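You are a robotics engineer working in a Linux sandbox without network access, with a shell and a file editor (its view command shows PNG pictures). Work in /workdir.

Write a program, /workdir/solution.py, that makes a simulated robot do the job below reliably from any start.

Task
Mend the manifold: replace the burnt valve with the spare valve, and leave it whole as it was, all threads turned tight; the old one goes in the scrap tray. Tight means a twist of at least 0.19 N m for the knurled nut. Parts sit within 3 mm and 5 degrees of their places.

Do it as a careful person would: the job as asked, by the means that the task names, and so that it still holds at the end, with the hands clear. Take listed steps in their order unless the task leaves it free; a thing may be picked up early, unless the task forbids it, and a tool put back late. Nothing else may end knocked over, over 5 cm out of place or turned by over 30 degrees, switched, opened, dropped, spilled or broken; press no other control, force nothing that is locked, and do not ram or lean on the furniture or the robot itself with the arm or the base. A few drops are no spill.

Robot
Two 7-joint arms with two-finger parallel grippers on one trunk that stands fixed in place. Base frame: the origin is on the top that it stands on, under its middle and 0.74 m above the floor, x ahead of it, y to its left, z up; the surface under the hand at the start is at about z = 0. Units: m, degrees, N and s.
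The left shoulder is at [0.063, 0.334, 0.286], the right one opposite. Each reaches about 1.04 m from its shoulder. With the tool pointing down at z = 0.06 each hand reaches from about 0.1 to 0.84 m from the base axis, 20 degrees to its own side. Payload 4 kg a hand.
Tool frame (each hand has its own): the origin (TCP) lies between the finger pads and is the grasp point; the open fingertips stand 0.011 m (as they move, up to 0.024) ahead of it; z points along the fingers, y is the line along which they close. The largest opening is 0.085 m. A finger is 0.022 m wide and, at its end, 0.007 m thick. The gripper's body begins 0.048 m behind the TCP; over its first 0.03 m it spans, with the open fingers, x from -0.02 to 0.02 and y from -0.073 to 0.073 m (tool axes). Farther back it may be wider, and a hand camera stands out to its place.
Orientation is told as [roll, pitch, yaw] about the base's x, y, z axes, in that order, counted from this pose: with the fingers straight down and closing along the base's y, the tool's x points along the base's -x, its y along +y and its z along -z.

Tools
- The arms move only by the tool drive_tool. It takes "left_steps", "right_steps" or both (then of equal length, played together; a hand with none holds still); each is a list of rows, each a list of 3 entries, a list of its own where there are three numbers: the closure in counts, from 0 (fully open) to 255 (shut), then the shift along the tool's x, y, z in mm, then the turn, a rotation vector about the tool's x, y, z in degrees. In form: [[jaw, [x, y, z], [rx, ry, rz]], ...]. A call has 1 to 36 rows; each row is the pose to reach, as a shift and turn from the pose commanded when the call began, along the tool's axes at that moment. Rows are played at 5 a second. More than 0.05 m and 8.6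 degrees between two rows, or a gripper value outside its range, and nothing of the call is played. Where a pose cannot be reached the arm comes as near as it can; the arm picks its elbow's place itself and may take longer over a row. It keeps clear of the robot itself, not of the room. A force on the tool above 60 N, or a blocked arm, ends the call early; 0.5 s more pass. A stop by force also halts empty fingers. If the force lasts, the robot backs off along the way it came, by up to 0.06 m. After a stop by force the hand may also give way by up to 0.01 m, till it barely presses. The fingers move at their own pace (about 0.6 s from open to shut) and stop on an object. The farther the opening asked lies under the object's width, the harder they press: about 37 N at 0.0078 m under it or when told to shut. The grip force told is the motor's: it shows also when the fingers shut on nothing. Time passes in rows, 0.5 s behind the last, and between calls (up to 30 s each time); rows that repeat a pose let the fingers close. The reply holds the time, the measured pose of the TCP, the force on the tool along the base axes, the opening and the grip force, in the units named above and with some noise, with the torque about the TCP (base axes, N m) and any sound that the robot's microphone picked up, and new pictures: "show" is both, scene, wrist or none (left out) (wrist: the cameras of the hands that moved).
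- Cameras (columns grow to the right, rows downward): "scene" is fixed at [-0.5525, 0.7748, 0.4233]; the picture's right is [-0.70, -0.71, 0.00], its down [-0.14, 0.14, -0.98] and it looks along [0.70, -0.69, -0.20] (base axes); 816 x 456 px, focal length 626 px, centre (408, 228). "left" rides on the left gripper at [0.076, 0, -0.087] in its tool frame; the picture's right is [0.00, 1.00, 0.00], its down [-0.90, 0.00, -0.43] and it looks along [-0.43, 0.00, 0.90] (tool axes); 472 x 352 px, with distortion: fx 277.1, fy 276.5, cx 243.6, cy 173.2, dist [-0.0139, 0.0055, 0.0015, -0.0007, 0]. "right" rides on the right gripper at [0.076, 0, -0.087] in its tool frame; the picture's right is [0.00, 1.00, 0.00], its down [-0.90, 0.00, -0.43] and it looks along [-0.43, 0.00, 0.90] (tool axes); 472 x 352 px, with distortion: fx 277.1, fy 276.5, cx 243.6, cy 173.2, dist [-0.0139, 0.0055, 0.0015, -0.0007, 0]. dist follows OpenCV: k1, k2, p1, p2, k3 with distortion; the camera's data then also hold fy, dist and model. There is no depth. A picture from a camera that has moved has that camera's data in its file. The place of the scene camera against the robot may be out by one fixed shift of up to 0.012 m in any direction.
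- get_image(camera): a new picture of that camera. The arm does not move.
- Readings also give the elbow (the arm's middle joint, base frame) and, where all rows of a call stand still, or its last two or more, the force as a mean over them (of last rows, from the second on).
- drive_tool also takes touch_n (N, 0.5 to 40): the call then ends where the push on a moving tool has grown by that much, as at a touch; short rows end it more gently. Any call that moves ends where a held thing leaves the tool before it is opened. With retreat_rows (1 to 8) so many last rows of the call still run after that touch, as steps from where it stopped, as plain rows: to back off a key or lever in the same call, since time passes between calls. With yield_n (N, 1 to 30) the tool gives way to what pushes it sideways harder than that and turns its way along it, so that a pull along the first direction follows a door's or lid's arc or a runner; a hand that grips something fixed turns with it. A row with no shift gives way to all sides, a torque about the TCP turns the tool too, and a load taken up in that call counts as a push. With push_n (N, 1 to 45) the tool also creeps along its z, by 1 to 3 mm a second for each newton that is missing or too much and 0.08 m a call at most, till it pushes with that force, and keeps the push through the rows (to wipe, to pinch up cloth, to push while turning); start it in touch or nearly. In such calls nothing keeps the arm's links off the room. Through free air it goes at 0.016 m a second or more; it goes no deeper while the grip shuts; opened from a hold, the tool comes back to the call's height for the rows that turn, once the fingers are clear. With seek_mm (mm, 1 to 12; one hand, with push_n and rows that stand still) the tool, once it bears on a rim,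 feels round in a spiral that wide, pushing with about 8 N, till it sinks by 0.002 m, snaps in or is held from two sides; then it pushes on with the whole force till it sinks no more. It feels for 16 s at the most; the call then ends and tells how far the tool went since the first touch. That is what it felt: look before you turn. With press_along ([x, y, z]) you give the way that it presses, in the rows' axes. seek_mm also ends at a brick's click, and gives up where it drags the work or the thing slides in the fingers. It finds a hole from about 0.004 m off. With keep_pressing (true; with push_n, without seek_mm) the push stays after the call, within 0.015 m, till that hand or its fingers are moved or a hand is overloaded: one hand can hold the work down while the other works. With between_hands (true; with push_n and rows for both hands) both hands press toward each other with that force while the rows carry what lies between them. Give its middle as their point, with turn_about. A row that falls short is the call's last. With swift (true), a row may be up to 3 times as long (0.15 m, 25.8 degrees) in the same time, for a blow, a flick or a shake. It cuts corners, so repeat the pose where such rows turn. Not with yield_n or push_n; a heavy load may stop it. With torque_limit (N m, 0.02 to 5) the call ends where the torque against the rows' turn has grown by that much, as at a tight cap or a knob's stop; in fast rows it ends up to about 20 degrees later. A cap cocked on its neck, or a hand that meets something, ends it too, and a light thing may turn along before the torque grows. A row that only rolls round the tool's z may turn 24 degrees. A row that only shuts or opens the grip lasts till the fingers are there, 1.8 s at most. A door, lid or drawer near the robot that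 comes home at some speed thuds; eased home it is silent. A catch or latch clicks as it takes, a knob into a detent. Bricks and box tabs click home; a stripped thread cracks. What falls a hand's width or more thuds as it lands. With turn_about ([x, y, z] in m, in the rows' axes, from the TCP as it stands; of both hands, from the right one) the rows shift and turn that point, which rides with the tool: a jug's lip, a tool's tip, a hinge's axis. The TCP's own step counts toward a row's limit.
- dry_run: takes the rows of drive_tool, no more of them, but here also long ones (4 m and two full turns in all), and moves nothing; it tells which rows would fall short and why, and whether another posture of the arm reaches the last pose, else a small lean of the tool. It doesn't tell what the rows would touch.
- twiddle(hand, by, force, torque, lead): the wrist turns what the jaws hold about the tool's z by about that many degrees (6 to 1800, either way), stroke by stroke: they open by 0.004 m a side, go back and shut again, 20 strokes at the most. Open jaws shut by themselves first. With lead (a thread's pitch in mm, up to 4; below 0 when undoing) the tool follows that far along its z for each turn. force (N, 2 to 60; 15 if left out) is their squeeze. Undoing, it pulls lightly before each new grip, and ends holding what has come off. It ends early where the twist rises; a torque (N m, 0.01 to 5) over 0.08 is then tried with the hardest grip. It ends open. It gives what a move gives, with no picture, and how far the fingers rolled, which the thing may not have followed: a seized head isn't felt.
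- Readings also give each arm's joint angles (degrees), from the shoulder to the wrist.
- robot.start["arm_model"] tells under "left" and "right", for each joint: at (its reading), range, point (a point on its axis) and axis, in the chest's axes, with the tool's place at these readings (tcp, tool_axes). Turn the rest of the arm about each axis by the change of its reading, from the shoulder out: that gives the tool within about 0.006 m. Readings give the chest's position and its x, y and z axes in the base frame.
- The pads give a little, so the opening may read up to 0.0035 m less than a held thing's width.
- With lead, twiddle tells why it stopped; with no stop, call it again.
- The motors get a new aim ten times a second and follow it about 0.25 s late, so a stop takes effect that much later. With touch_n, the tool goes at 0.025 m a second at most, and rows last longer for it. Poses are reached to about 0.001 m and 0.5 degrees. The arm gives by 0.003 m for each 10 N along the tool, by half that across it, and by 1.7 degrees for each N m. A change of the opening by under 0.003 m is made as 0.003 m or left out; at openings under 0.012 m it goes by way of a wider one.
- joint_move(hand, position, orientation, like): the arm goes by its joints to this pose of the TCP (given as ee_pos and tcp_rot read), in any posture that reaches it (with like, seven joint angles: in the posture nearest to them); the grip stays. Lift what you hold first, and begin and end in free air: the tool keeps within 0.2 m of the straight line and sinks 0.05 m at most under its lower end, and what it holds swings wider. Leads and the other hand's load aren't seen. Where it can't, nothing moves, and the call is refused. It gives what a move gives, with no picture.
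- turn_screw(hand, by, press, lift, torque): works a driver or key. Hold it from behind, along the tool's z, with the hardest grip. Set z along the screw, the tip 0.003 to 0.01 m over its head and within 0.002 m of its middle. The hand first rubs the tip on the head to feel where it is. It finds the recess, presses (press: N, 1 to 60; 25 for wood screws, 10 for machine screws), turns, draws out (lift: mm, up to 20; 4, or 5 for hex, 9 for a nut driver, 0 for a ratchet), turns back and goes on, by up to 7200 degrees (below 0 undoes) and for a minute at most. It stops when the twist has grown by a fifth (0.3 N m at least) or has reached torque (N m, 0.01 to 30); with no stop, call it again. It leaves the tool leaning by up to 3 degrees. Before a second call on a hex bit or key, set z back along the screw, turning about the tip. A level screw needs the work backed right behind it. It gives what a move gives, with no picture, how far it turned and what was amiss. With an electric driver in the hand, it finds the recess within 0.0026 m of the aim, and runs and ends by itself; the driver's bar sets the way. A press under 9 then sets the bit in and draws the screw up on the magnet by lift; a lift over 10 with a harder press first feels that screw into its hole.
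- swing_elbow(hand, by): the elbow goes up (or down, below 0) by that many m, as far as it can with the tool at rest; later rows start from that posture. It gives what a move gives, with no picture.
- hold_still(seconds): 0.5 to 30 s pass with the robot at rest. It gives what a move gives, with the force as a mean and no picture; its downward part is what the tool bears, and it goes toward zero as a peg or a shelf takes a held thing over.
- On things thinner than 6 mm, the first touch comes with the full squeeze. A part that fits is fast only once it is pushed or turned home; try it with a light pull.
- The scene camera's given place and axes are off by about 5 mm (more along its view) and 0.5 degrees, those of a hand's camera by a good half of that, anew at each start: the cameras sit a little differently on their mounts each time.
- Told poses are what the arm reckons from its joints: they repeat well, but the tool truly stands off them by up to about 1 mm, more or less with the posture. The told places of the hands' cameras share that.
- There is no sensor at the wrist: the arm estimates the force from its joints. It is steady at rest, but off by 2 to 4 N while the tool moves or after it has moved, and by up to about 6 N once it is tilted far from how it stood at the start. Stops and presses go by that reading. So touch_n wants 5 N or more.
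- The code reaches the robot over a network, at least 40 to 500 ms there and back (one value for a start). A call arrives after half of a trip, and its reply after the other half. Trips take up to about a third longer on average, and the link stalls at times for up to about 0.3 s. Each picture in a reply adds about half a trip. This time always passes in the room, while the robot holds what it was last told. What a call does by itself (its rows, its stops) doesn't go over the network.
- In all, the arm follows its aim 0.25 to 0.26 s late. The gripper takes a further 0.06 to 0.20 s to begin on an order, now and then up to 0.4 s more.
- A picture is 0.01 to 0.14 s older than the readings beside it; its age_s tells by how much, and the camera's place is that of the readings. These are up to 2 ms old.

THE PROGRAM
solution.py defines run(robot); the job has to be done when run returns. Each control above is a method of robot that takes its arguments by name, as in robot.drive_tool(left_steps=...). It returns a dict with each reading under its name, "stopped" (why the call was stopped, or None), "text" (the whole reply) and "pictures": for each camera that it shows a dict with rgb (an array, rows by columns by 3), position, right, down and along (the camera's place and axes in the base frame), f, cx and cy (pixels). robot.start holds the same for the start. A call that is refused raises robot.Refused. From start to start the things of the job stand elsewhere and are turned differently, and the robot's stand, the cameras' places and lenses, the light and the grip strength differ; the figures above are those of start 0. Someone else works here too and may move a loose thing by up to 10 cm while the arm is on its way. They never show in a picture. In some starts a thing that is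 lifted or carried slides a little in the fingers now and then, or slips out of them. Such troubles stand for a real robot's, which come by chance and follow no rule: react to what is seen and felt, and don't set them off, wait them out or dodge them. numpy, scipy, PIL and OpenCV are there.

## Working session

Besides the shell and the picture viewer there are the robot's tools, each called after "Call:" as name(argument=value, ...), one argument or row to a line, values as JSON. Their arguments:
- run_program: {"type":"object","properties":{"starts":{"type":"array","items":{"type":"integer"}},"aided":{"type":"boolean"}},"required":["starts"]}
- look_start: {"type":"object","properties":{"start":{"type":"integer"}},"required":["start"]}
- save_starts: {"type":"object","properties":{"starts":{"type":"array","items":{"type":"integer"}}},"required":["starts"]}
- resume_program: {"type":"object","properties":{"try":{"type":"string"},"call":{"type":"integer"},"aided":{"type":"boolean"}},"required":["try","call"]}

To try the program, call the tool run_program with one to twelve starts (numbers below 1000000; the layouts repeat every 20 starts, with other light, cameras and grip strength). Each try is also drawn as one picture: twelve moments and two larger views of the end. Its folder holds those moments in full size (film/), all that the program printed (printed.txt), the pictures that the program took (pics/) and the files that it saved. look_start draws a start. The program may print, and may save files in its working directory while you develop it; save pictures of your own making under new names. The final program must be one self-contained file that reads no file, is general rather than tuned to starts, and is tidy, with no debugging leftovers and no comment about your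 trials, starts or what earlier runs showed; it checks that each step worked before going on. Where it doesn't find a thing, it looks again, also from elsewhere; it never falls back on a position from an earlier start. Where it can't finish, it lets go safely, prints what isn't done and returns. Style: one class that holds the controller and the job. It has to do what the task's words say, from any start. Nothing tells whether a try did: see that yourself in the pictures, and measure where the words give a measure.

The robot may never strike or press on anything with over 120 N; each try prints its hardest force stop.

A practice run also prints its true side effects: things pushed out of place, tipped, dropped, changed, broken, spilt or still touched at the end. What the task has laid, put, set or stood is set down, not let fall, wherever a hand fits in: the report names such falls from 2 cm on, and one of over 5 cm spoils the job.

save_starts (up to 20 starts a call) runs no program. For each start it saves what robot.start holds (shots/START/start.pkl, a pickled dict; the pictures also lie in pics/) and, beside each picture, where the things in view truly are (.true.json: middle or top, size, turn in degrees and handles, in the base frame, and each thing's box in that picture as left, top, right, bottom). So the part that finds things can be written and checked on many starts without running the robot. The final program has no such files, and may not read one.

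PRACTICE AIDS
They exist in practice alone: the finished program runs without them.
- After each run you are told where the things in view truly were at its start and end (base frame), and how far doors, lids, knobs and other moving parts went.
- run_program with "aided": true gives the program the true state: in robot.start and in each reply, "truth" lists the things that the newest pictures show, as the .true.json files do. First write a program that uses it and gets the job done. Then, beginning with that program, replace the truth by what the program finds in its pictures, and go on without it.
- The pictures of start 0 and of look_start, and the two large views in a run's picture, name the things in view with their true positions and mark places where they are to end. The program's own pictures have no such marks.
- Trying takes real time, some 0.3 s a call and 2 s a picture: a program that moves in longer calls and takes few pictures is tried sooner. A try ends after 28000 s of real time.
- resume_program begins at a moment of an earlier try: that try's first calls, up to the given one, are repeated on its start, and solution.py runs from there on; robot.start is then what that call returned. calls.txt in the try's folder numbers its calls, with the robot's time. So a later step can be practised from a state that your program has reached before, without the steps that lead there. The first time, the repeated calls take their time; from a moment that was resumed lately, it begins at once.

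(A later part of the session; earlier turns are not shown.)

```bash
cd /workdir; cat src/c_vision.py
```

```text
    # ------------------------------------------------------------------ models

    @staticmethod
    def build_model(prisms):
        """Samples a shape's edges and faces, and keeps its solids as half-spaces."""
        up = np.array([0.0, 0.0, 1.0])
        edges, faces, solids = [], [], []
        for prism in prisms:
            corners = np.pad(prism.outline, ((0, 0), (0, 1)))
            sides = np.roll(corners, -1, axis=0) - corners
            lengths = norm(sides, axis=1)
            tangents = sides / lengths[:, None]
            outward = np.cross(tangents, up)
            solid = prism.z1 > prism.z0
            offsets = (outward * corners).sum(axis=1)
            for corner, side, length, tangent, out in zip(corners, sides, lengths, tangents, outward):
                count = max(1, round(length / 0.003))
                for point in corner + side * (np.arange(count)[:, None] + 0.5) / count:
                    edges.append((*point[:2], prism.z1, *tangent, *up, *(out if solid else -up), prism.contrast))
                    if prism.z1 - prism.z0 > 0.002:
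                        edges.append((*point[:2], prism.z0, *tangent, *-up, *out, prism.contrast))
                    if prism.colour and prism.z1 - prism.z0 > 0.005:
                        faces += [(*point[:2], z, *out, prism.colour)
                                  for z in np.linspace(prism.z0, prism.z1, 4)[1:3]]
            if solid:
                solids.append((np.vstack([outward, up, -up]), np.r_[offsets, prism.z1, -prism.z0]))
            if prism.colour:
                low, high = corners.min(axis=0), corners.max(axis=0)
                counts = np.clip(np.round((high - low) / 0.006), 3, 14)
                grid = product(*[low[i] + (high - low)[i] * (np.arange(counts[i]) + 0.5) / counts[i] for i in (0, 1)])
                for x, y in grid:
                    if (outward @ (x, y, 0) < offsets - 0.0015).all():
                        faces += [(x, y, prism.z1, *up, prism.colour), (x, y, prism.z0, *-up, prism.colour)]
        edges, faces = np.array([edge for edge in edges if edge[12]]), np.array(faces)
        for hole in (p for p in prisms if p.z0 == p.z1):
            middle = np.r_[hole.outline.mean(axis=0), hole.z0]
            faces = faces[norm(faces[:, :3] - middle, axis=1) > 0.005]
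        return Record(edges=edges[:, :12].reshape(-1, 4, 3), contrasts=edges[:, 12],
                      points=faces[:, :3], normals=faces[:, 3:6], colours=faces[:, 6].astype(int),
                      solids=solids, corners=corners_of(prisms))

    @staticmethod
    def unobstructed(model, points, eye):
        """Which points of a model the model itself does not hide from an eye given in its frame."""
        seen = np.ones(len(points), bool)
        for normals, offsets in model.solids:
            outside = points @ normals.T - offsets + 0.0001
            rate = (eye - points) @ normals.T
            crossing = -outside / np.where(np.abs(rate) < 1e-12, 1e-12, rate)
            enter = np.where(rate < 0, crossing, 0).max(axis=1)
            leave = np.where(rate >= 0, crossing, 1).min(axis=1)
            seen &= np.maximum(enter, 0) >= leave
        return seen

    # ------------------------------------------------------------------ pictures

    def make_view(self, side, reply):
        """A hand camera's picture, with every pixel sorted by its colour against the table's."""
        picture = reply["pictures"][side]
        camera = pose(picture["position"])
        camera[:3, :3] = Rotation.from_matrix(
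            np.transpose([picture["right"], picture["down"], picture["along"]])).as_matrix()
        view = Record(side=side, camera=camera, hand=self.pose_in(reply, side), lens=picture)
        rgb = np.asarray(picture["rgb"], np.float32)
        logs = np.log(cv2.GaussianBlur(rgb, (0, 0), 0.8) + 8)
        tint = np.dstack([logs.mean(axis=2), logs[..., 0] - logs[..., 1], logs[..., 2] - logs[..., 1]])
        fingers = self.finger_mask(view, reply[side + "_opening"], rgb.shape[:2])
        table = self.table_tint(view, tint, fingers)
        light, red, blue = np.moveaxis(tint - table, 2, 0)
        cool = cv2.GaussianBlur(blue - 0.6 * red, (0, 0), 1.0)
        glare = (rgb[..., 0] > 228) & (light > 0.15)
        view.labels = np.select(
            [fingers, red > 0.9, (red < -0.6) & (blue < -0.1), blue - red > 0.9, (blue < -0.9) & (light > -1.7),
             light < -1.45, cool > 0.05, glare, cool < -0.2, light > -0.8],
            [HIDDEN, RED, GREEN, BLUE, BRASS, DARK, GREY, BRASS, BROWN, TABLE], DARK).astype(np.uint8)
        balanced = cv2.GaussianBlur(rgb, (0, 0), 0.6) / np.exp(table[0] + [table[1], 0, table[2]]).astype(np.float32)
        view.tone = balanced @ np.float32([[1 / 3, 1, -0.6], [1 / 3, -1, -0.6], [1 / 3, 0, 1.2]])
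        return view

    def finger_mask(self, view, opening, shape):
        mask = np.zeros(shape, np.uint8)
        inner, outer = opening / 2 - 0.0005, opening / 2 + 0.012
        for sign in (-1, 1):
            pad = [(x, sign * y, z) for x, y, z in product((-0.013, 0.013), (inner, outer), (-0.025, 0.016))]
            links = [(x, sign * y, z) for x in (-0.02, 0.02)
                     for y, z in ((inner + 0.004, 0.016), (outer + 0.006, 0.0), (0.075, 0.035), (0.075, 0.07), (0.01, 0.06))]
            for piece in (pad, links):
                pixels = self.project(view, placed(view.hand, np.array(piece)))
                cv2.fillConvexPoly(mask, cv2.convexHull(np.round(pixels).astype(np.int32)), 1)
        return cv2.dilate(mask, np.ones((5, 5), np.uint8)) > 0

    def table_tint(self, view, tint, fingers):
        """The table's brightness and tint in this picture: the commonest ones where the table must be."""
        estimate = self.tints.get(view.side)
        if estimate is None:
            ground = np.array(list(product(np.arange(0.1, 0.36, 0.005), np.arange(-0.7, 0.7, 0.005), [0.0])))
            pixels = self.project(view, ground)
            usable = self.sample(~fingers, pixels, False)
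            estimate = np.median([self.sample(tint[..., i], pixels, 0)[usable] for i in range(3)], axis=1)
        values = tint[~fingers][::7]
        for _ in range(6):
            alike = (np.abs(values - estimate) < (0.5, 0.03, 0.04)).all(axis=1)
            if alike.sum() > 300:
                estimate = np.median(values[alike], axis=0)
        self.tints.setdefault(view.side, estimate)
        return estimate

    def project(self, view, points, mount=None):
        camera = view.camera @ (self.mounts[view.side] if mount is None else mount)
        x, y, z = np.moveaxis((points - camera[:3, 3]) @ camera[:3, :3], -1, 0)
        x, y = (np.clip(value / np.maximum(z, 1e-4), -3, 3) for value in (x, y))
        lens = view.lens
        k1, k2, p1, p2, k3 = lens.get("dist", np.zeros(5))
        r2 = np.minimum(x * x + y * y, 2)
        gain = 1 + r2 * (k1 + r2 * (k2 + r2 * k3))
        column = lens["f"] * (x * gain + 2 * p1 * x * y + p2 * (r2 + 2 * x * x)) + lens["cx"]
        row = lens.get("fy", lens["f"]) * (y * gain + p1 * (r2 + 2 * y * y) + 2 * p2 * x * y) + lens["cy"]
        return np.stack([column, row], axis=-1) - 0.5

    @staticmethod
    def sample(image, pixels, outside):
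        column, row = np.moveaxis(np.round(pixels).astype(int), -1, 0)
        inside = (column >= 0) & (column < image.shape[1]) & (row >= 0) & (row < image.shape[0])
        return np.where(inside, image[row * inside, column * inside], outside)

    def eye(self, view, frame):
        return (inv(frame) @ view.camera @ self.mounts[view.side])[:3, 3]

    # ------------------------------------------------------------------ fitting models to pictures

    def match_edges(self, view, model, frame, reach):
        """For each visible point of the model's outline, the nearest strong edge across it."""
        eye = self.eye(view, frame)
        points, tangents, first, second = np.moveaxis(model.edges, 1, 0)
        outline = (((eye - points) * first).sum(axis=1) > 0) != (((eye - points) * second).sum(axis=1) > 0)
        outline &= self.sample(view.labels, self.project(view, placed(frame, points)), HIDDEN) != HIDDEN
        outline[outline] = self.unobstructed(model, points[outline], eye)
        if not outline.any():
            return None
        points = points[outline]
        pixels = self.project(view, placed(frame, points))
        along = self.project(view, placed(frame, points + 0.0005 * tangents[outline])) - pixels
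        along /= norm(along, axis=1, keepdims=True) + 1e-9
        across = along[:, ::-1] * (1, -1)
        steps = np.arange(-reach - 1, reach + 1.1, 0.5)
        lines = pixels[:, None] + across[:, None] * steps[:, None]
        profile = sum(cv2.remap(view.tone, np.float32(lines + k * along[:, None]), None, cv2.INTER_LINEAR,
                                borderMode=cv2.BORDER_REPLICATE) for k in (-0.8, 0, 0.8)) / 3
        slope = norm(profile[:, 2:] - profile[:, :-2], axis=2)
        before, here, after = slope[:, :-2], slope[:, 1:-1], slope[:, 2:]
        peaks = np.where((here >= before) & (here > after), here, 0)
        best = np.arange(len(points)), np.argmax(peaks * np.exp(-(steps[2:-2] / reach) ** 2), axis=1)
        bend = np.minimum(before[best] - 2 * here[best] + after[best], -1e-9)
        offsets = steps[2:-2][best[1]] + np.clip(0.25 * (before[best] - after[best]) / bend, -0.25, 0.25)
        weights = np.clip((peaks[best] - 0.02) / 0.06, 0, 1)
        found = (np.abs(offsets) < max(1, 0.0006 * view.lens["f"] / norm(eye))) & (weights > 0.2)
        return Record(view=view, points=points, across=across, targets=pixels + across * offsets[:, None],
                      weights=weights, hits=found.sum(), misses=model.contrasts[outline] @ ~found)

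    def fit(self, views, name, frame, slack, reaches, axes=np.eye(4), calibrate=False):
        """Moves a model until its outline lies on the pictures' edges; gives its pose and how well it fits.

        slack is how far the pose may be out along and about the axes given. With calibrate, the
        camera's seat on its mount is fitted as well.
        """
        model, side = self.models[name], views[0].side
        scale = np.r_[slack, np.repeat([0.004, 0.5], 3) * calibrate]
        free = scale > 0
        mount, into_frame = self.mounts[side], axes[:3, :3].T @ frame[:3, :3]

        def unpack(values):
            change = np.zeros(12)
            change[free] = values * scale[free]
            return frame @ twist((change[:6].reshape(2, 3) @ into_frame).ravel()), mount @ twist(change[6:])

        def misfit(values, matches, soft):
            trial, seat = unpack(values)
            errors = np.concatenate([
                ((self.project(m.view, placed(trial, m.points), seat) - m.targets) * m.across).sum(axis=1)
                for m in matches])
            weights = np.concatenate([m.weights for m in matches])
            return np.r_[np.sign(errors) * np.sqrt(weights * np.log1p((errors / soft) ** 2)), values]

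        values, fitted = np.zeros(free.sum()), frame
        for reach in (*reaches, None):
            matches = [m for m in (self.match_edges(view, model, fitted, reach or 2) for view in views) if m]
            if not matches:
                return Record(frame=fitted, edges=0.0, colours=0.0, score=0.0)
            if reach:
                values = least_squares(misfit, values, args=(matches, reach / 4), xtol=1e-3, ftol=1e-4).x
                fitted, self.mounts[side] = unpack(values)
        hits, misses = np.mean([(m.hits, m.misses) for m in matches], axis=0)
        colours = np.mean([self.colour_match(view, name, fitted) for view in views])
        return Record(frame=fitted, edges=hits / (hits + misses), colours=colours,
                      score=colours + 1.5 * (hits - misses) / len(model.edges))

    @staticmethod
    def agreement(labels, colours):
        """How well sampled labels (..., points) bear out the colours expected there, from 0 to 1."""
        weights = 1 / np.sqrt(np.bincount(colours)[colours])
        return LIKENESS[colours, labels] @ (weights / weights.sum())

    def colour_match(self, view, name, frame):
        """How well the picture bears out the colours of a model's visible surface."""
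        model, eye = self.models[name], self.eye(view, frame)
        facing = ((eye - model.points) * model.normals).sum(axis=1) > 0.5 * norm(eye - model.points, axis=1)
        facing &= self.unobstructed(model, model.points, eye)
        labels = self.sample(view.labels, self.project(view, placed(frame, model.points[facing])), HIDDEN)
        seen = labels < HIDDEN
        if seen.sum() <= 0.5 * len(seen):
            return 0.0
        return self.agreement(labels[seen], model.colours[facing][seen])

    @staticmethod
    def surround(corners):
        """Points on the table all round a thing that lies at the origin."""
        low, high = corners.min(axis=0) - 0.01, corners.max(axis=0) + 0.01
        return np.array([(x, y, 0.006) for x, y in product(*np.linspace(low[:2], high[:2], 8).T)
                         if x in (low[0], high[0]) or y in (low[1], high[1])])

    def scan(self, view, name, turn, places):
        """Tries a model at every place and heading; gives the few poses whose colours fit best."""
        model, rest = self.models[name], lying(name, turn)
        corners, points = placed(rest, model.corners), placed(rest, model.points)
        on_top = (model.normals @ rest[2, :3] > 0.7) & self.unobstructed(model, model.points, 9 * rest[2, :3])
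        shown = on_top & (points[:, 2] > corners[:, 2].max() - 0.04) | (name in NUTS)
        points, colours = points[shown], model.colours[shown]
        common = np.flatnonzero(np.bincount(colours) > 0.15 * len(colours))
        radius = 0.7 * np.abs(points[:, :2]).max(axis=0).min()
        ring = np.array([(radius * np.cos(a), radius * np.sin(a), points[:, 2].mean()) for a in np.arange(6) * np.pi / 3])
        middles = self.sample(view.labels, self.project(view, places[:, None] + ring), HIDDEN)
        places = places[LIKENESS[common].max(axis=0)[middles].mean(axis=1) > 0.6]
        if not len(places):
            return []
        stride, rim = 1 + len(points) // 120, self.surround(corners)
        points, colours = np.vstack([points[::stride], rim]), np.r_[colours[::stride], [TABLE] * len(rim)]
        yaws = np.arange(0, 1 if name in NUTS and turn in (0, 180) else 360, 10)
        scores = np.array([self.agreement(self.sample(
            view.labels, self.project(view, places[:, None] + placed(pose(yaw=yaw), points)), HIDDEN), colours)
            for yaw in yaws])
        best = []
        count, window = (18, 15) if name in NUTS and len(yaws) > 1 else (3, 45)
        while len(best) < count and scores.max() > 0.6:
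            row, column = np.unravel_index(scores.argmax(), scores.shape)
            best.append(pose(places[column], yaws[row]) @ rest)
            scores[np.ix_(np.abs(wrapped(yaws - yaws[row])) < window, norm(places - places[column], axis=1) < 0.02)] = 0
        return best

    def refine(self, view, name, frame, slack, axes=np.eye(4)):
        """Fits a pose that is within about 6 mm to one picture."""
        reach = np.clip(0.006 * view.lens["f"] / norm(self.eye(view, frame)), 4, 14)
        return self.fit([view], name, frame, slack, (reach, 0.6 * reach, max(2, 0.3 * reach), 2), axes)
```

```bash
cd /workdir; cat src/d_find.py
```

```text
    # ------------------------------------------------------------------ finding things

    def look(self):
        """Takes a picture with the working hand at rest, and notes the bare table that it shows."""
        self.drive([self.aim], show="wrist")
        view = self.make_view(self.side, self.reply)
        bare = cv2.erode(np.uint8(view.labels == TABLE), np.ones((3, 3), np.uint8))
        _, patches, sizes, _ = cv2.connectedComponentsWithStats(bare)
        bare = (bare > 0) & (sizes[patches, cv2.CC_STAT_AREA] > 3000)
        self.ground |= self.sample(bare, self.project(view, self.cells), False)
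        return view

    def solids(self, *ignored):
        """The solid pieces of all known things but these, each with its corners in the base frame."""
        things = {**self.places, **({self.held: self.hand @ self.grip} if self.held else {})}
        return [Record(name=name, colour=prism.colour, corners=placed(frame, corners_of([prism])))
                for name, frame in things.items() if name not in ignored
                for prism in SHAPES[name] if prism.z1 - prism.z0 > 0.002]

    def without_others(self, view, name):
        """The view with what the other known things account for marked as such."""
        labels = view.labels.copy()
        for solid in self.solids(name):
            hull = cv2.convexHull(np.round(self.project(view, solid.corners)).astype(np.int32))
            patch = cv2.dilate(cv2.fillConvexPoly(np.zeros_like(labels), hull, 1), np.ones((5, 5), np.uint8)) > 0
            fitting = LIKENESS[solid.colour or MIXED] > 0.45
            fitting[[GREY, DARK]] |= solid.colour != RED
            labels[patch & fitting[labels]] = KNOWN
        return Record(**{**vars(view), "labels": labels})

    def locate(self, view, name, near=None):
        """The best sighting of a loose thing, or None. A part that has fallen may lie any way up."""
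        view, fallen = self.without_others(view, name), name in self.fallen
        margin = 0.02 if name in NUTS else 0.085
        allowed = cv2.distanceTransform(np.uint8(~self.ground), cv2.DIST_L2, 5) * CELL < margin
        if near is not None:
            allowed &= norm(self.cells[..., :2] - near[:2, 3], axis=2) < 0.13
        relief = self.relief(name) * fallen
        places = self.cells + relief[..., None] * (0, 0, 1)
        turns = QUARTER_TURNS[:3 if name in NUTS else 4] if fallen else (0,)
        guesses = [] if near is None else [near]
        guesses += [frame for turn in turns for frame in self.scan(view, name, turn, places[allowed])]
        best = None
        for guess in guesses:
            spin = 0 if name in NUTS and abs(guess[2, 2]) > 0.7 else 8
            seen = self.refine(view, name, guess, (0.006, 0.006, 0, 0, 0, spin))
            if seen.edges < 0.85 and np.ptp(relief[tuple(self.cell_of(placed(guess, self.outline(name, 0.004))).T)]):
                propped = self.refine(view, name, seen.frame, (0.006, 0.006, 0.004, 8, 8, spin))
                lowest = placed(propped.frame, self.models[name].corners)[:, 2].min()
                seen = propped if propped.edges > seen.edges + 0.12 and lowest > -0.003 else seen
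            seen.score += 0.05 * (guess is near)
            if seen.edges > 0.6 and seen.colours > 0.65 and (best is None or seen.score > best.score):
                best = seen
        known = self.places.get(name)
        if best and known is not None and name in ("end cover", "scrap tray"):
            if best.frame[:3, 0] @ known[:3, 0] < 0:
                best.frame = best.frame @ pose(yaw=180)
        return best

    def post_views(self):
        """Pictures from one high place after another, all over the table."""
        for side, x, y, yaw in POSTS:
            post = pose((x, y, HIGH), yaw)
            if apart(self.aims[side], post)[0] < 0.01:
                working, self.side = self.side, side
                view = self.look()
                self.side = working
                yield view
                continue
            self.use(side)
            self.rise()
            if self.reaches(post):
                self.travel(post)
                yield self.look()

    def survey(self):
        """Finds the manifold, the tray and the spare valve, and maps the free table."""
        sightings = {name: [] for name in ("manifold", "scrap tray", "spare valve")}
        for count, view in enumerate(self.post_views(), 1):
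            for name, found in sightings.items():
                found += filter(None, [self.locate(view, name)])
            if count >= 5 and all(sightings.values()):
                break
        for name, found in sightings.items():
            if not found:
                raise RuntimeError(f"the {name} was not found")
            self.places[name] = max(found, key=lambda seen: seen.score).frame
            self.claim_ground(name)
        self.use("left")

    def claim_ground(self, name):
        """Counts the table under and just around a known thing as table."""
        corners = self.models[name].corners
        local = placed(inv(self.places[name]), self.cells)
        self.ground |= ((local > corners.min(axis=0) - 0.02) & (local < corners.max(axis=0) + 0.02))[..., :2].all(axis=2)

    def measure_manifold(self):
        """Looks at the manifold from all round, which gives both its exact place and the camera's."""
        rough = self.places["manifold"]
        middle = self.middle_yaw("left", rough)
        views = []
        self.travel(pose((*rough[:2, 3], 0.23), middle - 135))
        for height, yaw in ((0.23, -135), (0.155, -135), (0.155, -45), (0.155, 45), (0.155, 135), (0.23, 45)):
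            self.move(pose((*rough[:2, 3], height), middle + yaw))
            views.append(self.look())
        fits = []
        for turn in (0, 180):
            self.mounts["left"] = np.eye(4)
            fit = self.fit(views, "manifold", rough @ pose(yaw=turn), (0.005, 0.005, 0, 0, 0, 4),
                           (14, 10, 6, 4, 3, 2, 2), calibrate=True)
            fits.append(Record(**vars(fit), mount=self.mounts["left"]))
        best = max(fits, key=lambda fit: fit.edges + fit.colours)
        if best.edges < 0.65:
            self.mounts["left"] = np.eye(4)
            raise RuntimeError("the manifold could not be measured")
        del self.places["manifold"]
        self.places["foot"], self.mounts["left"] = best.frame, best.mount
        self.flip = 0 if abs(wrapped(heading(best.frame) - middle)) < 120 else 180
        self.seats = {name: raised(best.frame, STACK_FOOT + level * PLATE_PITCH) for level, name in enumerate(STACK)}
        self.seats.update({name: best.frame @ pose((x, 0, COVER_TOP)) for name, x in NUTS.items()})
        self.places.update(self.seats)
        self.seats["spare valve"] = self.seats["burnt valve"]

    def on_rods(self, name):
        frame = self.places[name]
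        return name != self.held and norm((frame - self.seats[name])[:2, 3]) < 0.003 and frame[2, 3] > STACK_FOOT - 0.004

    def see_on_rods(self, name):
        """Looks down on the manifold; gives the pose of a part that is uppermost on the rods, or None."""
        seat = self.seats[name]
        self.travel(backed(seat @ pose(yaw=self.flip), CARRY))
        view = self.look()
        slack = (0.001, 0.001, 0.004, 0, 0, 0) if name in NUTS else (0.001, 0.001, 0.004, 1, 1, 1)
        heights = np.arange(0, ROD_TIP - seat[2, 3], 0.006)
        best = max((self.refine(view, name, raised(seat, height), slack) for height in heights),
                   key=lambda seen: seen.score)
        good = best.edges > 0.65 and best.colours > 0.6 and norm((best.frame - seat)[:2, 3]) < 0.003
        return best.frame if good else None

    def search(self, name):
        """Looks for a thing that is not where it was: on the rods, from where the hand is, then from all over."""
        self.rise()
        if name in self.seats and norm((self.places[name] - self.seats[name])[:2, 3]) < 0.03:
            frame = self.see_on_rods(name)
            if frame is not None:
                self.places[name] = frame
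                return
        found = []
        for count, view in enumerate(chain([self.look()], self.post_views())):
            found += filter(None, [self.locate(view, name)])
            best = max(found, key=lambda seen: seen.score, default=None)
            if best and (min(best.edges, best.colours) > 0.85 or count >= 5):
                break
        if not found:
            if name in self.seats:
                self.fallen.add(name)
            raise RuntimeError(f"the {name} was not found")
        self.places[name] = best.frame

    def still_there(self, name):
        """Looks at a loose thing again and notes its pose; tells whether it has stayed put."""
        known = self.places[name]
        seen = self.locate(self.look(), name, known)
        if not seen:
            self.search(name)
            return False
        self.places[name] = seen.frame
        distance, angle = apart(known, seen.frame)
        return distance < 0.004 and angle < 6

    def measure_grip(self):
        """Sees how the held part sits in the fingers, since it may have slid; tells whether that was made out."""
        view = self.look()
        tips, best = view.hand @ pose((0, 0, -0.015)), None
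        for dz, pitch, dx in product((0, -0.006, -0.012), (0, -8, 8), (0, -0.007, 0.007)):
            start = tips @ pose((dx, 0, dz), pitch=pitch) @ inv(tips) @ view.hand @ self.grip
            seen = self.refine(view, self.held, start, (0.004, 0.0005, 0.004, 0.3, 5, 0.3), view.hand)
            best = seen if best is None or seen.edges > best.edges + 0.04 else best
            if best.edges > 0.87:
                break
        if best.edges > 0.65:
            self.grip = inv(view.hand) @ best.frame
        return best.edges > 0.65

    # ------------------------------------------------------------------ room for the hand

    def relief(self, *ignored):
        """A map of the height of all known things but these."""
        heights = np.zeros(self.ground.shape)
        for solid in self.solids(*ignored):
            hull = cv2.convexHull(self.cell_of(solid.corners)[:, ::-1].astype(np.int32))
            patch = np.zeros_like(heights)
            cv2.fillConvexPoly(patch, hull, solid.corners[:, 2].max())
            if solid.name == "scrap tray":
                patch[cv2.erode(patch, np.ones((5, 5))) > 0] = TRAY_FLOOR
            heights = np.maximum(heights, patch.round(3))
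        return heights

    def obstacles(self, *ignored):
        """For each height that things have, a map of the distance to what is at least that high."""
        unknown = cv2.morphologyEx(np.uint8(self.ground), cv2.MORPH_CLOSE, np.ones((3, 3))) == 0
        heights = np.where(unknown, 0.29, self.relief(*ignored))
        levels = np.unique(heights)
        maps = [cv2.distanceTransform(np.uint8(heights < level), cv2.DIST_L2, 5) * CELL for level in levels]
        return Record(levels=levels, maps=np.array(maps + [np.ones_like(maps[0])]))

    def cell_of(self, points):
        cells = np.round((points[..., :2] - (GRID_X[0], GRID_Y[0])) / CELL).astype(int)
        return np.clip(cells, 0, np.array(self.ground.shape) - 1)

    def clearance(self, frames, points, obstacles):
        """For each pose, how far sideways the points riding on it stay from anything as high as they are."""
        points = np.einsum("nij,kj->nki", frames[:, :3, :3], points) + frames[:, None, :3, 3]
        level = np.searchsorted(obstacles.levels, np.maximum(points[..., 2] - 0.002, 0.001))
        cells = self.cell_of(points)
        return obstacles.maps[level, cells[..., 0], cells[..., 1]].min(axis=1)

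    def hand_points(self, opening, held=None):
        """Points on the outside of the fingers, the gripper, its camera and what it holds."""
        half = opening / 2
        profile = np.interp(np.linspace(0, 3, 10), range(4), (-0.023 + (half + 0.008) * 1j, 0.01 + (half + 0.018) * 1j,
                                                              0.048 + 0.072j, 0.078 + 0.072j))
        points = [(x, sign * spot.imag, spot.real) for spot in profile for x in (-0.013, 0.013) for sign in (-1, 1)]
        points += product((-0.02, 0.02), np.linspace(-0.06, 0.06, 7), [0.048])
        points += product(np.linspace(-0.11, -0.03, 5), np.linspace(-0.04, 0.04, 5), (0.072, 0.13))
        points += [(0.046 * np.cos(a), 0.046 * np.sin(a), z) for a in np.arange(12) * np.pi / 6 for z in (0.08, 0.17, 0.26)]
        if held:
            points += list(placed(self.grip, self.outline(held, 0)))
        return np.array(points)

    def outline(self, name, margin):
        """Points all through the box that holds a thing with that margin."""
        corners = self.models[name].corners
        low, high = corners.min(axis=0) - margin, corners.max(axis=0) + margin
        return np.array(list(product(*(np.linspace(a, b, 2 + int((b - a) / 0.02)) for a, b in zip(low, high)))))

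    def in_range(self, side, hands):
        """A quick test of which hand poses lie within an arm's length and its last joint's range."""
        stretch = norm(hands[:, :3, 3] + WRIST * hands[:, :3, 2] - SHOULDERS[side], axis=1)
        yaws = np.degrees(np.arctan2(-hands[:, 0, 1], hands[:, 1, 1]))
        return (stretch > 0.245) & (stretch < 0.715) & (np.abs(wrapped(yaws - self.middle_yaw(side, hands))) < 152)

    def first_reachable(self, hands, later=None):
        """The index of the first hand pose that the working arm can come down to (and then to the later one)."""
        self.rise()
        for _ in range(2):
            obstacles, refused = self.obstacles(self.held), []
            for index, hand in enumerate(hands):
                if len(refused) == 15:
                    break
                if any(distance < 0.04 and angle < 4 for distance, angle in (apart(hand, other) for other in refused)):
                    continue
                way = [*self.route(backed(hand, CARRY), obstacles), raised(hand, -0.003), backed(hand, CARRY)]
                if self.reaches(*way, *([] if later is None else [backed(later[index], CARRY), later[index]])):
                    return index
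                refused.append(hand)
            if not self.untwist():
                break
        return None

    def plain_hold(self):
        """The hand's pose in a part's frame for the grip with which it is fitted."""
        return pose((0, 0, FINGERTIP + 0.004), self.flip)

    def holds(self, name):
        """The ways to take a loose part, the better first: each an arm and poses of its hand in the part's frame.

        A nut that is not upright is best taken with a lean from which the hand can turn it by a quarter.
        """
        over = turned_over(name, self.places[name])
        rest = lying(name, over)
        turns, shifts, height = (self.flip, self.flip + 180), (0,), 0.004
        if name in NUTS and over in (0, 180):
            ahead = heading(self.places["foot"]) - heading(self.places[name] @ inv(rest))
            turns = ahead + np.array(sorted(range(-150, 181, 30), key=abs))
        elif name not in NUTS:
            shifts = (0.02, -0.02, 0) if over == 180 else (0, 0.02, -0.02)
            height = 0.022 if abs(over) == 90 else height

        def hold(lean, shift, turn, along=0.0, height=height):
            tips = (along, 0, height + 0.011 * abs(np.sin(np.radians(lean))))
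            return inv(rest) @ pose((shift, 0, 0), turn) @ pose(tips, pitch=lean) @ pose((0, 0, FINGERTIP))

        groups = [(side, [hold(*choice) for choice in product(leans, shifts, turns)])
                  for leans, side in product(((0, 12, -12), (22, -22, 30, -30, 42)), SHOULDERS)]
        if name in NUTS and over == 180:
            groups.insert(0, ("left", [hold(60, 0, turn, -0.0055, 0.002) for turn in turns]))
        elif name in NUTS and over:
            groups.insert(0, ("left", [hold(-30, 0, 90 + over, 0, 0.002), hold(60, 0, 90 - over, -0.004, 0.002)]))
        return [(side, np.array(holds)) for side, holds in groups]

    def plan_grasp(self, name):
        """Chooses the arm, and gives the hand's pose in the part's frame, for picking a loose part up."""
        frame, obstacles = self.places[name], self.obstacles(name)
        points = self.hand_points(self.width_of(name, frame) + SPREAD)
        for needed, (side, holds) in product((0.008, 0.001), self.holds(name)):
            hands = frame @ holds
            ways = [hands, hands @ pose((0, 0, 0.045))] + [[backed(hand, z) for hand in hands] for z in (0.12, CARRY)]
            room = np.min([self.clearance(np.array(way), points, obstacles) for way in ways], axis=0)
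            usable = self.in_range(side, hands) & (room >= needed)
            if usable.any():
                self.use(side)
                index = self.first_reachable(hands[usable])
                if index is not None:
                    return holds[usable][index]
        raise RuntimeError(f"the {name} lies where no hand can get at it")

    def best_rest(self):
        """The way up, as near to upright as the grip allows, in which the held part can be set down."""
        turns = (0, 90, -90, 180) if self.held in NUTS else (0, 50, -50, 180)
        points = placed(inv(self.grip), self.hand_points(self.opening))
        lowest = [min(placed(lying(self.held, turn), points)[:, 2].min(), -0.006) for turn in turns]
        return lying(self.held, turns[np.argmax(lowest)])

    def plan_spot(self):
        """A free place near the manifold for the held part, where the left hand can take it up again."""
        name, foot, rest = self.held, self.places["foot"], self.best_rest()
        obstacles = self.obstacles(name)
        places = self.cells[::3, ::3][self.ground[::3, ::3]]
        places = places[norm(places - foot[:3, 3], axis=1) < 0.42]
        choices = np.arange(-180, 180, 30) if name in NUTS else np.arange(-120, 121, 30)
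        turns = np.repeat(choices, len(places))
        spots = np.repeat([pose(yaw=heading(foot) + turn) for turn in choices], len(places), axis=0)
        spots[:, :3, 3] = np.tile(places, (len(choices), 1))
        hands, later = spots @ rest @ inv(self.grip), spots @ self.plain_hold()
        if name in NUTS and tilt(rest) > 45:
            later = spots @ pose(yaw=180 * (rest[0, 2] < -0.7), pitch=60) @ pose((0, 0, 0.035))
        stretch = norm(spots[:, :2, 3] - SHOULDERS["left"][:2], axis=1)
        usable = self.in_range(self.side, hands) & self.in_range("left", later) & (stretch > 0.27) & (stretch < 0.67)
        spots, hands, later, turns = spots[usable], hands[usable], later[usable], turns[usable]
        points = self.hand_points(self.opening + SPREAD)
        room = np.min([self.clearance(spots, self.outline(name, 0.02) * (1, 1, 0), obstacles),
                       self.clearance(later, points, obstacles), self.clearance(hands, points, obstacles),
                       self.clearance(hands @ pose((0, 0, 0.1)), points, obstacles)], axis=0)
        cost = norm(spots[:, :3, 3] - foot[:3, 3], axis=1) + 0.0005 * np.abs(turns) - 8 * np.minimum(room, 0.025)
        order = [index for index in np.argsort(cost) if room[index] > 0.008]
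        index = self.first_reachable(hands[order], later[order] if self.side == "left" else None)
        if index is None:
            raise RuntimeError(f"there is no room to set the {name} down")
        return spots[order[index]] @ rest
```

```bash
cd /workdir; cat src/e_job.py src/z_dev.py
```

```text
    # ------------------------------------------------------------------ picking up and setting down

    @staticmethod
    def width_of(name, frame=np.eye(4)):
        """How far apart the fingers are on a part that they took from above in that pose."""
        if name in NUTS:
            return 0.027
        return 0.0165 if abs(turned_over(name, frame)) == 90 else 0.042

    def in_tray(self, name):
        """Whether a part lies wholly inside the tray."""
        corners = placed(inv(self.places["scrap tray"]) @ self.places[name], self.models[name].corners)
        return (np.abs(corners[:, :2]) < (0.09, 0.055)).all() and corners[:, 2].min() < 0.012

    def pick_up(self, name):
        """Takes a loose part, once it has been seen to lie still from near; tells whether its grip is known."""
        self.untwist()
        for _ in range(8):
            hold, width = self.plan_grasp(name), self.width_of(name, self.places[name])
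            self.jaws[self.side] = self.jaw_for(width + SPREAD)
            self.travel(backed(self.places[name] @ hold, CARRY))
            if not self.still_there(name):
                continue
            self.move(self.places[name] @ hold @ pose((0, 0, 0.045)))
            if not self.still_there(name):
                continue
            hand = self.places[name] @ hold
            self.move(hand @ pose((0, 0, 0.025)))
            if self.feel_to(hand, 12, 0.005) and apart(self.hand, hand)[0] > 0.004:
                raise RuntimeError(f"the fingers met something on their way to the {name}")
            self.close_on(name, width)
            self.rise()
            return self.measure_grip()
        raise RuntimeError(f"the {name} does not lie still")

    def fetch(self, name):
        """Gets a loose part into the left hand with the plain grip, first moving or righting it if need be."""
        for _ in range(7):
            known = self.pick_up(name)
            offset = norm(self.grip[:2, 3])
            turned = name not in NUTS and abs(wrapped(heading(self.grip) - self.flip)) > 90
            if known and self.side == "left" and offset < 0.004 and tilt(self.grip) < 7 and not turned:
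                return
            if known and name not in NUTS and tilt(self.grip) > 160 and offset > 0.012:
                self.hand_over()
            self.park()
        raise RuntimeError(f"the {name} could not be gripped squarely")

    def hand_over(self):
        """Turns the held plate over by passing it to the other hand, which takes it from its far face."""
        name, giver, width = self.held, self.side, self.width_of(self.held)
        taker = next(side for side in SHOULDERS if side != giver)
        ready = {"left": pose((0.33, 0.1, HIGH), 90), "right": pose((0.33, -0.1, HIGH), 270)}
        self.travel(ready[giver])
        self.swing_to(pose((0.36, 0, HIGH), heading(ready[giver]), 88), LEVEL_POSTURE)
        if not self.measure_grip():
            raise RuntimeError(f"the {name} sits askew in the fingers")
        part = self.places[name] = self.hand @ self.grip
        free_end = -np.sign(inv(self.grip)[0, 3]) * 0.02
        face = lying(name, 0 if tilt(self.grip) > 90 else 180)
        hand = max((part @ inv(face) @ pose((free_end, 0, FINGERTIP + 0.004), turn) for turn in (0, 180)),
                   key=lambda hand: -hand[2, 0])
        grip, self.held, self.side = self.grip, None, taker
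        try:
            self.jaws[taker] = self.jaw_for(width + SPREAD)
            self.swing_to(hand @ pose((0, 0, 0.12)), LEVEL_POSTURE)
            self.move(hand @ pose((0, 0, 0.04)))
            self.feel_to(hand, 12, 0.005)
            self.close_on(name, width)
        finally:
            holder, self.side = (taker, giver) if self.held else (giver, taker)
            grip = self.grip if self.held else grip
            self.open_to(width + SPREAD)
            self.move(self.aim @ pose((0, 0, 0.1)), 0.02)
            self.swing_to(self.rest_pose(self.side))
            self.side, self.held, self.grip = holder, name, grip
            self.swing_to(ready[holder])

    def set_down(self, spot, lean=np.eye(4)):
        """Lowers the held part until the surface bears it, and lets go."""
        name, corners = self.held, self.models[self.held].corners
        self.travel(backed(spot @ lean @ inv(self.grip), CARRY))
        self.move(raised(spot @ lean @ inv(self.grip), 0.04))
        known = self.measure_grip()
        hand = spot @ lean @ inv(self.grip)
        self.move(raised(hand, 0.025))
        for force in (6, 10):
            self.feel_to(raised(hand, -0.007), force, 0.005)
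            if placed(self.hand @ self.grip, corners)[:, 2].min() < placed(spot, corners)[:, 2].min() + 0.007:
                break
        else:
            if known:
                self.ground[tuple(self.cell_of(placed(spot, self.outline(name, 0.002))).T)] = False
                raise RuntimeError(f"something is in the way under the {name}")
        if not known or tilt(spot) > 5:
            self.fallen.add(name)
        self.open_to(self.opening + 0.012)
        self.places[name] = spot
        self.move(self.aim @ pose((0, 0, 0.05)), 0.02)

    def park(self):
        name = self.held
        self.set_down(self.plan_spot())
        self.places[name] = self.settled(name)
        self.still_there(name)
        self.rise()

    def settled(self, name):
        """The pose in which a part that was let go is expected to lie."""
        frame = self.places[name]
        if name in NUTS and turned_over(name, frame) in (0, 180):
            return pose((*frame[:2, 3], 0)) @ lying(name, turned_over(name, frame))
        if name not in NUTS and 40 < tilt(frame) < 60:
            return pose((*frame[:2, 3], 0), np.degrees(np.arctan2(frame[1, 0], frame[0, 0])))
        return frame

    # ------------------------------------------------------------------ nuts

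    def nut_hand(self, name, height, turn):
        """The hand on a nut whose underside is at that height, turned from the middle of its range."""
        seat = self.seats[name]
        return pose((*seat[:2, 3], height + FINGERTIP + 0.0045), self.middle_yaw("left", seat) + turn)

    def stroke(self, angle, release=True):
        """Shuts on a nut and turns it clockwise by the angle; with release, opens and turns back."""
        start, count = self.aim, int(np.ceil(abs(angle) / 24))
        sink = THREAD_PITCH * angle / 360
        shares = np.arange(count + 1) / count
        frames = [start @ pose((0, 0, -sink * share), -angle * share) for share in shares]
        jaws = [255] * len(frames)
        if release:
            frames += [frames[-1]] + [start @ pose((0, 0, -sink), -angle * share) for share in shares[::-1]]
            jaws += [255] + [self.jaw_for(0.037)] * len(shares)
        self.drive(frames, jaws)

    def comes_along(self):
        """Pulls lightly on the gripped nut; tells whether it came along, and goes back if it did not."""
        start, height = self.aim, self.hand[2, 3]
        self.drive(self.path(start, raised(start, 0.0045), 0.002))
        if self.hand[2, 3] > height + 0.0025:
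            return True
        self.drive(self.path(self.aim, start, 0.003))
        return False

    def turn_back(self, angle):
        self.open_to(0.037)
        self.drive([self.aim @ pose(yaw=turn) for turn in np.linspace(0, angle, 1 + int(np.ceil(abs(angle) / 24)))[1:]])

    def unscrew(self, name):
        if not self.on_rods(name):
            return
        height = min(self.places[name][2, 3], THREAD_START)
        self.jaws["left"] = self.jaw_for(0.038)
        start = self.nut_hand(name, height, -STROKE / 2)
        self.travel(backed(start, CARRY))
        self.move(start, 0.02)
        for _ in range(int((THREAD_START - height) / THREAD_PITCH * 360 / STROKE - 0.5)):
            self.stroke(-STROKE)
        for _ in range(6):
            self.stroke(-STROKE, release=False)
            self.places[name] = raised(self.seats[name], self.hand[2, 3] - start[2, 3] + height - COVER_TOP)
            self.close_on(name, self.width_of(name))
            if self.comes_along():
                self.rise()
                self.measure_grip()
                self.park()
                return
            self.turn_back(-STROKE)
        raise RuntimeError(f"the {name} does not come off")

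    def screw_on(self, name):
        if not self.on_rods(name):
            self.fetch(name)
            self.start_thread(name)
        height = self.places[name][2, 3]
        self.jaws["left"] = self.jaw_for(0.038)
        start = self.nut_hand(name, height, STROKE / 2)
        if self.aim[2, 3] > CARRY - 0.01:
            self.travel(backed(start, CARRY))
        self.move(start, 0.02)
        for _ in range(int((height - COVER_TOP - 0.0006) / THREAD_PITCH * 360 / STROKE)):
            self.stroke(STROKE)
        self.tighten(name)

    def start_thread(self, name):
        """Sets the held nut on its rod and gives it a first turn; lets go only once the thread holds it."""
        seat = self.seats[name]
        for _ in range(3):
            yaw = self.middle_yaw("left", seat) + STROKE / 2 + heading(self.grip)
            self.enter_rods(pose(seat[:3, 3], yaw), THREAD_START, 7)
            axis, start = pose(seat[:3, 3]), self.aim
            self.drive([axis @ pose((0, 0, -THREAD_PITCH * turn / 360), -turn) @ inv(axis) @ start
                        for turn in np.arange(8, STROKE + 1, 8)])
            if not self.comes_along():
                self.open_to(0.038)
                self.places[name] = raised(seat, THREAD_START - COVER_TOP - THREAD_PITCH * STROKE / 360)
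                return
        raise RuntimeError(f"the {name} does not take the thread")

    def tighten(self, name):
        """Turns a nut home until a second try at the same twist no longer moves it, and sees that it is down."""
        self.places[name] = self.seats[name]
        torque = TIGHT
        for _ in range(6):
            self.move(self.nut_hand(name, COVER_TOP + 0.001, 0), 0.02)
            self.reply = self.robot.twiddle(hand="left", by=540, force=20, torque=torque, lead=THREAD_PITCH * 1000)
            self.aims["left"] = self.hand
            self.jaws["left"] = self.jaw_for(0.039)
            if "rose to the torque" not in (self.reply["stopped"] or ""):
                torque = max(0.26, torque - 0.03)
            elif abs(self.reply["fingers rolled"]) < 20:
                break
        else:
            raise RuntimeError(f"the {name} does not come tight")
        self.confirm_seated(name)

    # ------------------------------------------------------------------ plates

    def enter_rods(self, seat, floor, force):
        """Lines the held part up over the rod tips and lowers it onto them, at most to the floor height."""
        hover = raised(seat, ROD_TIP + 0.006 - seat[2, 3])
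        self.travel(backed(hover @ inv(self.grip), CARRY))
        for attempt in range(4):
            self.move(raised(hover, 0.006) @ inv(self.grip), 0.02)
            if not self.measure_grip() or tilt(self.grip) > 12:
                raise RuntimeError(f"the {self.held} sits askew in the fingers")
            self.move(hover @ inv(self.grip))
            for _ in range(3):
                error = (hover - self.hand @ self.grip)[:3, 3] * (1, 1, 0)
                if norm(error) > 0.0005:
                    self.drive([pose(0.8 * error) @ self.aim])
            self.feel_to(raised(self.aim, floor - 0.004 - hover[2, 3]), force, 0.003)
            if attempt and (self.hand @ self.grip)[2, 3] > ROD_TIP - 0.003:
                self.drive([self.aim] * 3, push_n=8, seek_mm=4)
            if (self.hand @ self.grip)[2, 3] < ROD_TIP - 0.003:
                return
        raise RuntimeError(f"the {self.held} does not go onto the rods")

    def confirm_seated(self, name):
        frame = self.see_on_rods(name)
        if frame is None or abs((frame - self.seats[name])[2, 3]) > 0.003:
            raise RuntimeError(f"the {name} is not down in its place")
        self.places[name] = self.seats[name]

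    def lift_off(self, name):
        """Draws the uppermost plate off the rods."""
        self.use("left")
        self.jaws["left"] = self.jaw_for(self.width_of(name) + SPREAD)
        frame = self.see_on_rods(name)
        if frame is None:
            raise RuntimeError(f"the {name} is not seen on top of the stack")
        seat = self.seats[name]
        self.places[name] = frame if frame[2, 3] > seat[2, 3] + 0.003 else seat
        self.move(self.places[name] @ self.plain_hold(), 0.02)
        self.close_on(name, self.width_of(name))
        self.rise()
        self.measure_grip()

    def take_off(self, name):
        if self.on_rods(name):
            self.lift_off(name)
            self.park()

    def put_on(self, name):
        seat = self.seats[name]
        if self.on_rods(name):
            if self.places[name][2, 3] < seat[2, 3] + 0.003:
                return self.confirm_seated(name)
            self.lift_off(name)
        else:
            self.fetch(name)
        self.enter_rods(seat, ROD_TIP - 0.008, 12)
        for force in (10, 16, 22):
            gap = (self.hand @ self.grip - seat)[2, 3]
            self.feel_to(raised(self.aim, -gap - 0.005), force, 0.005)
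            if (self.hand @ self.grip - seat)[2, 3] < 0.002:
                break
        self.open_to(self.width_of(name) + SPREAD)
        self.places[name] = seat
        self.confirm_seated(name)

    def sight_tray(self):
        """Finds the tray anew from beside it, where the held part does not hide it."""
        for _ in range(5):
            tray = self.places["scrap tray"]
            posts = np.array([pose((*tray[:2, 3], CARRY + 0.02), yaw) @ pose((-0.02, beside, 0))
                              for yaw in range(0, 360, 20) for beside in (-0.14, 0.14)])
            room = self.clearance(posts, self.hand_points(self.opening, self.held), self.obstacles(self.held))
            posts = sorted(posts[self.in_range(self.side, posts) & (room > 0.015)],
                           key=lambda post: np.dot(apart(post, self.aim), (1, 0.002)))
            post = next((post for post in posts[:10] if self.reaches(post)), None)
            if post is not None:
                self.travel(post)
            if self.still_there("scrap tray") and self.still_there("scrap tray"):
                return
        raise RuntimeError("the scrap tray does not lie still")

    def scrap(self, name):
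        if self.in_tray(name):
            return
        if self.on_rods(name):
            self.lift_off(name)
        else:
            self.fetch(name)
        self.sight_tray()
        tray = self.places["scrap tray"]
        outward = tray[:3, 3] * (1, 1, 0) - SHOULDERS[self.side] * (1, 1, 0)
        across = np.cross((0, 0, 1), outward / norm(outward))
        options = []
        for lean, (x, y), turn in product((0, 4, 8, 12, 18, 25), ((0, 0), *product((0.01, -0.01), (0.007, -0.007))), (0, 180)):
            spot = tray @ pose((x, y, TRAY_FLOOR), turn) @ pose((0.0105, 0, 0))
            options.append((spot, twist(np.r_[0, 0, 0, lean * across @ spot[:3, :3]])))
        hands = np.array([spot @ lean @ inv(self.grip) for spot, lean in options])
        room = self.clearance(hands, self.hand_points(0.053), self.obstacles(name, "scrap tray"))
        usable = np.flatnonzero(self.in_range(self.side, hands))
        usable = sorted(usable, key=lambda index: room[index] < 0.004)
        index = self.first_reachable(hands[usable])
        if index is None:
            raise RuntimeError("the hand cannot get into the scrap tray")
        self.set_down(*options[usable[index]])
        self.rise()
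        self.fallen.add(name)
        self.still_there(name)
        self.still_there("scrap tray")
        if not self.in_tray(name):
            raise RuntimeError(f"the {name} is not in the scrap tray")

    # ------------------------------------------------------------------ the job

    def make_ready(self, name):
        """Moves a part that the left hand cannot take with the plain grip to where it can."""
        hold = self.plan_grasp(name)
        if self.side != "left" or not np.allclose(hold, self.plain_hold(), atol=1e-3):
            self.pick_up(name)
            self.park()
        self.use("left")

    def make_safe(self):
        """Sets down whatever is held and draws the open hand back."""
        if self.held:
            self.rise()
            self.park()
        if self.aim[2, 3] < CARRY - 0.002:
            self.open_to(self.opening + 0.012)
            self.rise()
        self.open_to(0.07)

    def attempt(self, action, name):
        """Carries a step out, and after a mishap finds the part again and goes on from there."""
        for count in range(6):
            try:
                if count:
                    self.make_safe()
                    if name in self.places and self.seats:
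                        self.search(name)
                    self.use("left")
                self.untwist()
                action(*filter(None, [name]))
                return True
            except (RuntimeError, self.robot.Refused) as mishap:
                print(f"Setback: {mishap}.")
        return False

    def run(self):
        above = STACK[:STACK.index("burnt valve"):-1]
        steps = [("unfolding the arms", self.unfold_arms, None), ("finding the things", self.survey, None),
                 ("measuring the manifold", self.measure_manifold, None),
                 ("laying the spare valve ready", self.make_ready, "spare valve")]
        steps += [(f"unscrewing the {name}", self.unscrew, name) for name in NUTS]
        steps += [(f"taking off the {name}", self.take_off, name) for name in above]
        steps += [("scrapping the burnt valve", self.scrap, "burnt valve")]
        steps += [(f"fitting the {name}", self.put_on, name) for name in ("spare valve", *above[::-1])]
        steps += [(f"screwing on the {name}", self.screw_on, name) for name in NUTS]
        while steps and self.attempt(*steps[0][1:]):
            steps.pop(0)
        if not self.attempt(self.withdraw, None) and self.held:
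            self.let_down()
        print("Not done: " + ", ".join(step[0] for step in steps) + "." if steps else "The manifold is mended.")

    def let_down(self):
        """Lowers the held part onto whatever is beneath it, lets go and draws the hand back."""
        self.feel_to(raised(self.aim, FINGERTIP - self.aim[2, 3]), 8, 0.012)
        self.open_to(self.opening + 0.012)
        self.drive(self.path(self.aim, backed(self.aim, HIGH)))

    def withdraw(self):
        self.make_safe()
        self.move(backed(self.aim, max(self.aim[2, 3], 0.26)))


def run(robot):
    ManifoldMender(robot).run()


# ---- development harness
import pickle, time, traceback, functools
class Tap:
    def __init__(s, robot):
        s.r=robot; s.start=robot.start; s.Refused=robot.Refused; s.n=0; s.f=open('log.txt','w'); s.truth=robot.start.get('truth'); s.t=0
        s.log=[('start',None,s.strip(robot.start))]
    def strip(s,r):
        r=dict(r); r['pictures']={k:{a:b for a,b in p.items() if a!='rgb'} for k,p in (r.get('pictures') or {}).items()}; return r
    def say(s,*a): s.f.write(' '.join(map(str,a))+'\n')
    def __getattr__(s,name):
        def call(**k):
            s.n+=1
            try: r=getattr(s.r,name)(**k)
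            except s.Refused as e:
                s.log.append((name,k,str(e))); s.say(s.n,name,'REFUSED',e); raise
            s.log.append((name,k,s.strip(r)))
            if r.get('pictures'): s.truth=r.get('truth')
            h=k.get('hand') or ('left' if 'left_steps' in k else 'right')
            opt={a:b for a,b in k.items() if 'steps' not in a and a not in('hand','position','orientation','like')}
            if name=='dry_run': s.say(s.n,'dry',h,r['text'][:200].replace('\n',' '))
            else:
                s.t=r['time_s']
                ex={a:v for a,v in r.items() if not a.startswith(('left','right','chest','truth','pictures','text','stopped','time_s','stops so'))}
                s.say(s.n,name[:5],h[0],len(k.get(h+'_steps',[])),r['time_s'],r[h+'_ee_pos'],r[h+'_tcp_rot'],'F',r[h+'_contact_force'],'o',r[h+'_opening'],'q',[round(q) for q in r[h+'_joint angles']],opt or '',(r['stopped'] or '')[:110],ex or '')
            return r
        return call
def fmt(T): return '%s y%.1f t%.1f'%(np.round(T[:3,3]*1000,1).tolist(),heading(T),tilt(T))
class Dev(ManifoldMender):
    def true(s,name,T):
        n='knurled nut' if name in NUTS else name
        c=[t for t in (s.robot.truth or []) if t['name']==n and 'centre' in t]
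        if not c: return ''
        off={'end cover':0,'feed plate':0.006,'knurled nut':0,'scrap tray':0}.get(n,-0.0105)
        mine=placed(T,np.array([off,0,0.0085 if n!='scrap tray' else 0.015]))
        t=min(c,key=lambda t:norm(t['centre']-mine))
        return 'ERR %s dyaw %.1f ttilt %s'%(np.round((mine-t['centre'])*1000,1).tolist(),0 if name in NUTS else wrapped(heading(T)-t['yaw']-180),t['tilt'])
    def locate(s,view,name,*a,**k):
        o=super().locate(view,name,*a,**k)
        s.robot.say('   LOC',name,*( [fmt(o.frame),'e%.2f c%.2f'%(o.edges,o.colours),s.true(name,o.frame)] if o else ['none'])); return o
    def refine(s,*a):
        o=super().refine(*a); s.fits=getattr(s,'fits',[])+[o]; return o
    def best(s):
        o=max(s.fits,key=lambda o:o.edges); return 'n%d e%.2f c%.2f'%(len(s.fits),o.edges,o.colours)
    def measure_grip(s):
        s.fits=[]
        try: return super().measure_grip()
        finally:
            if s.fits: s.robot.say('   GRIP',s.held,fmt(s.grip),s.best(),s.true(s.held,s.hand@s.grip))
    def see_on_rods(s,name):
        s.fits=[]; o=super().see_on_rods(name)
        s.robot.say('   RODS',name,'none' if o is None else fmt(inv(s.seats[name])@o),s.best(),'' if o is None else s.true(name,o)); return o
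    def measure_manifold(s):
        super().measure_manifold(); s.robot.say('   MANIFOLD',fmt(s.places['foot']),np.round(s.mounts['left'][:3,3]*1000,1),np.round(turn_of(s.mounts['left']),2))
    def plan_grasp(s,name):
        o=super().plan_grasp(name); s.robot.say('   GRASP',name,s.side,fmt(o)); return o
    def plan_spot(s,*a):
        o=super().plan_spot(*a); s.robot.say('   SPOT',s.held,fmt(o)); return o
    def attempt(s,action,name):
        s.robot.say('=====',action.__name__,name); return super().attempt(action,name)
_print=print
def run(robot):
    global print
    tap=Tap(robot)
    def print(*a): tap.say('!!!!!',*a); _print(tap.n,tap.t,*[str(x)[:150] for x in a])
    d=Dev(tap)
    try: d.run()
    except Exception: tap.say(traceback.format_exc()); _print('CRASH',traceback.format_exc()[-300:])
    finally:
        pickle.dump(tap.log,open('calls.pkl','wb')); tap.f.close(); cv2.imwrite('ground.png',np.uint8(d.ground)*255)
```

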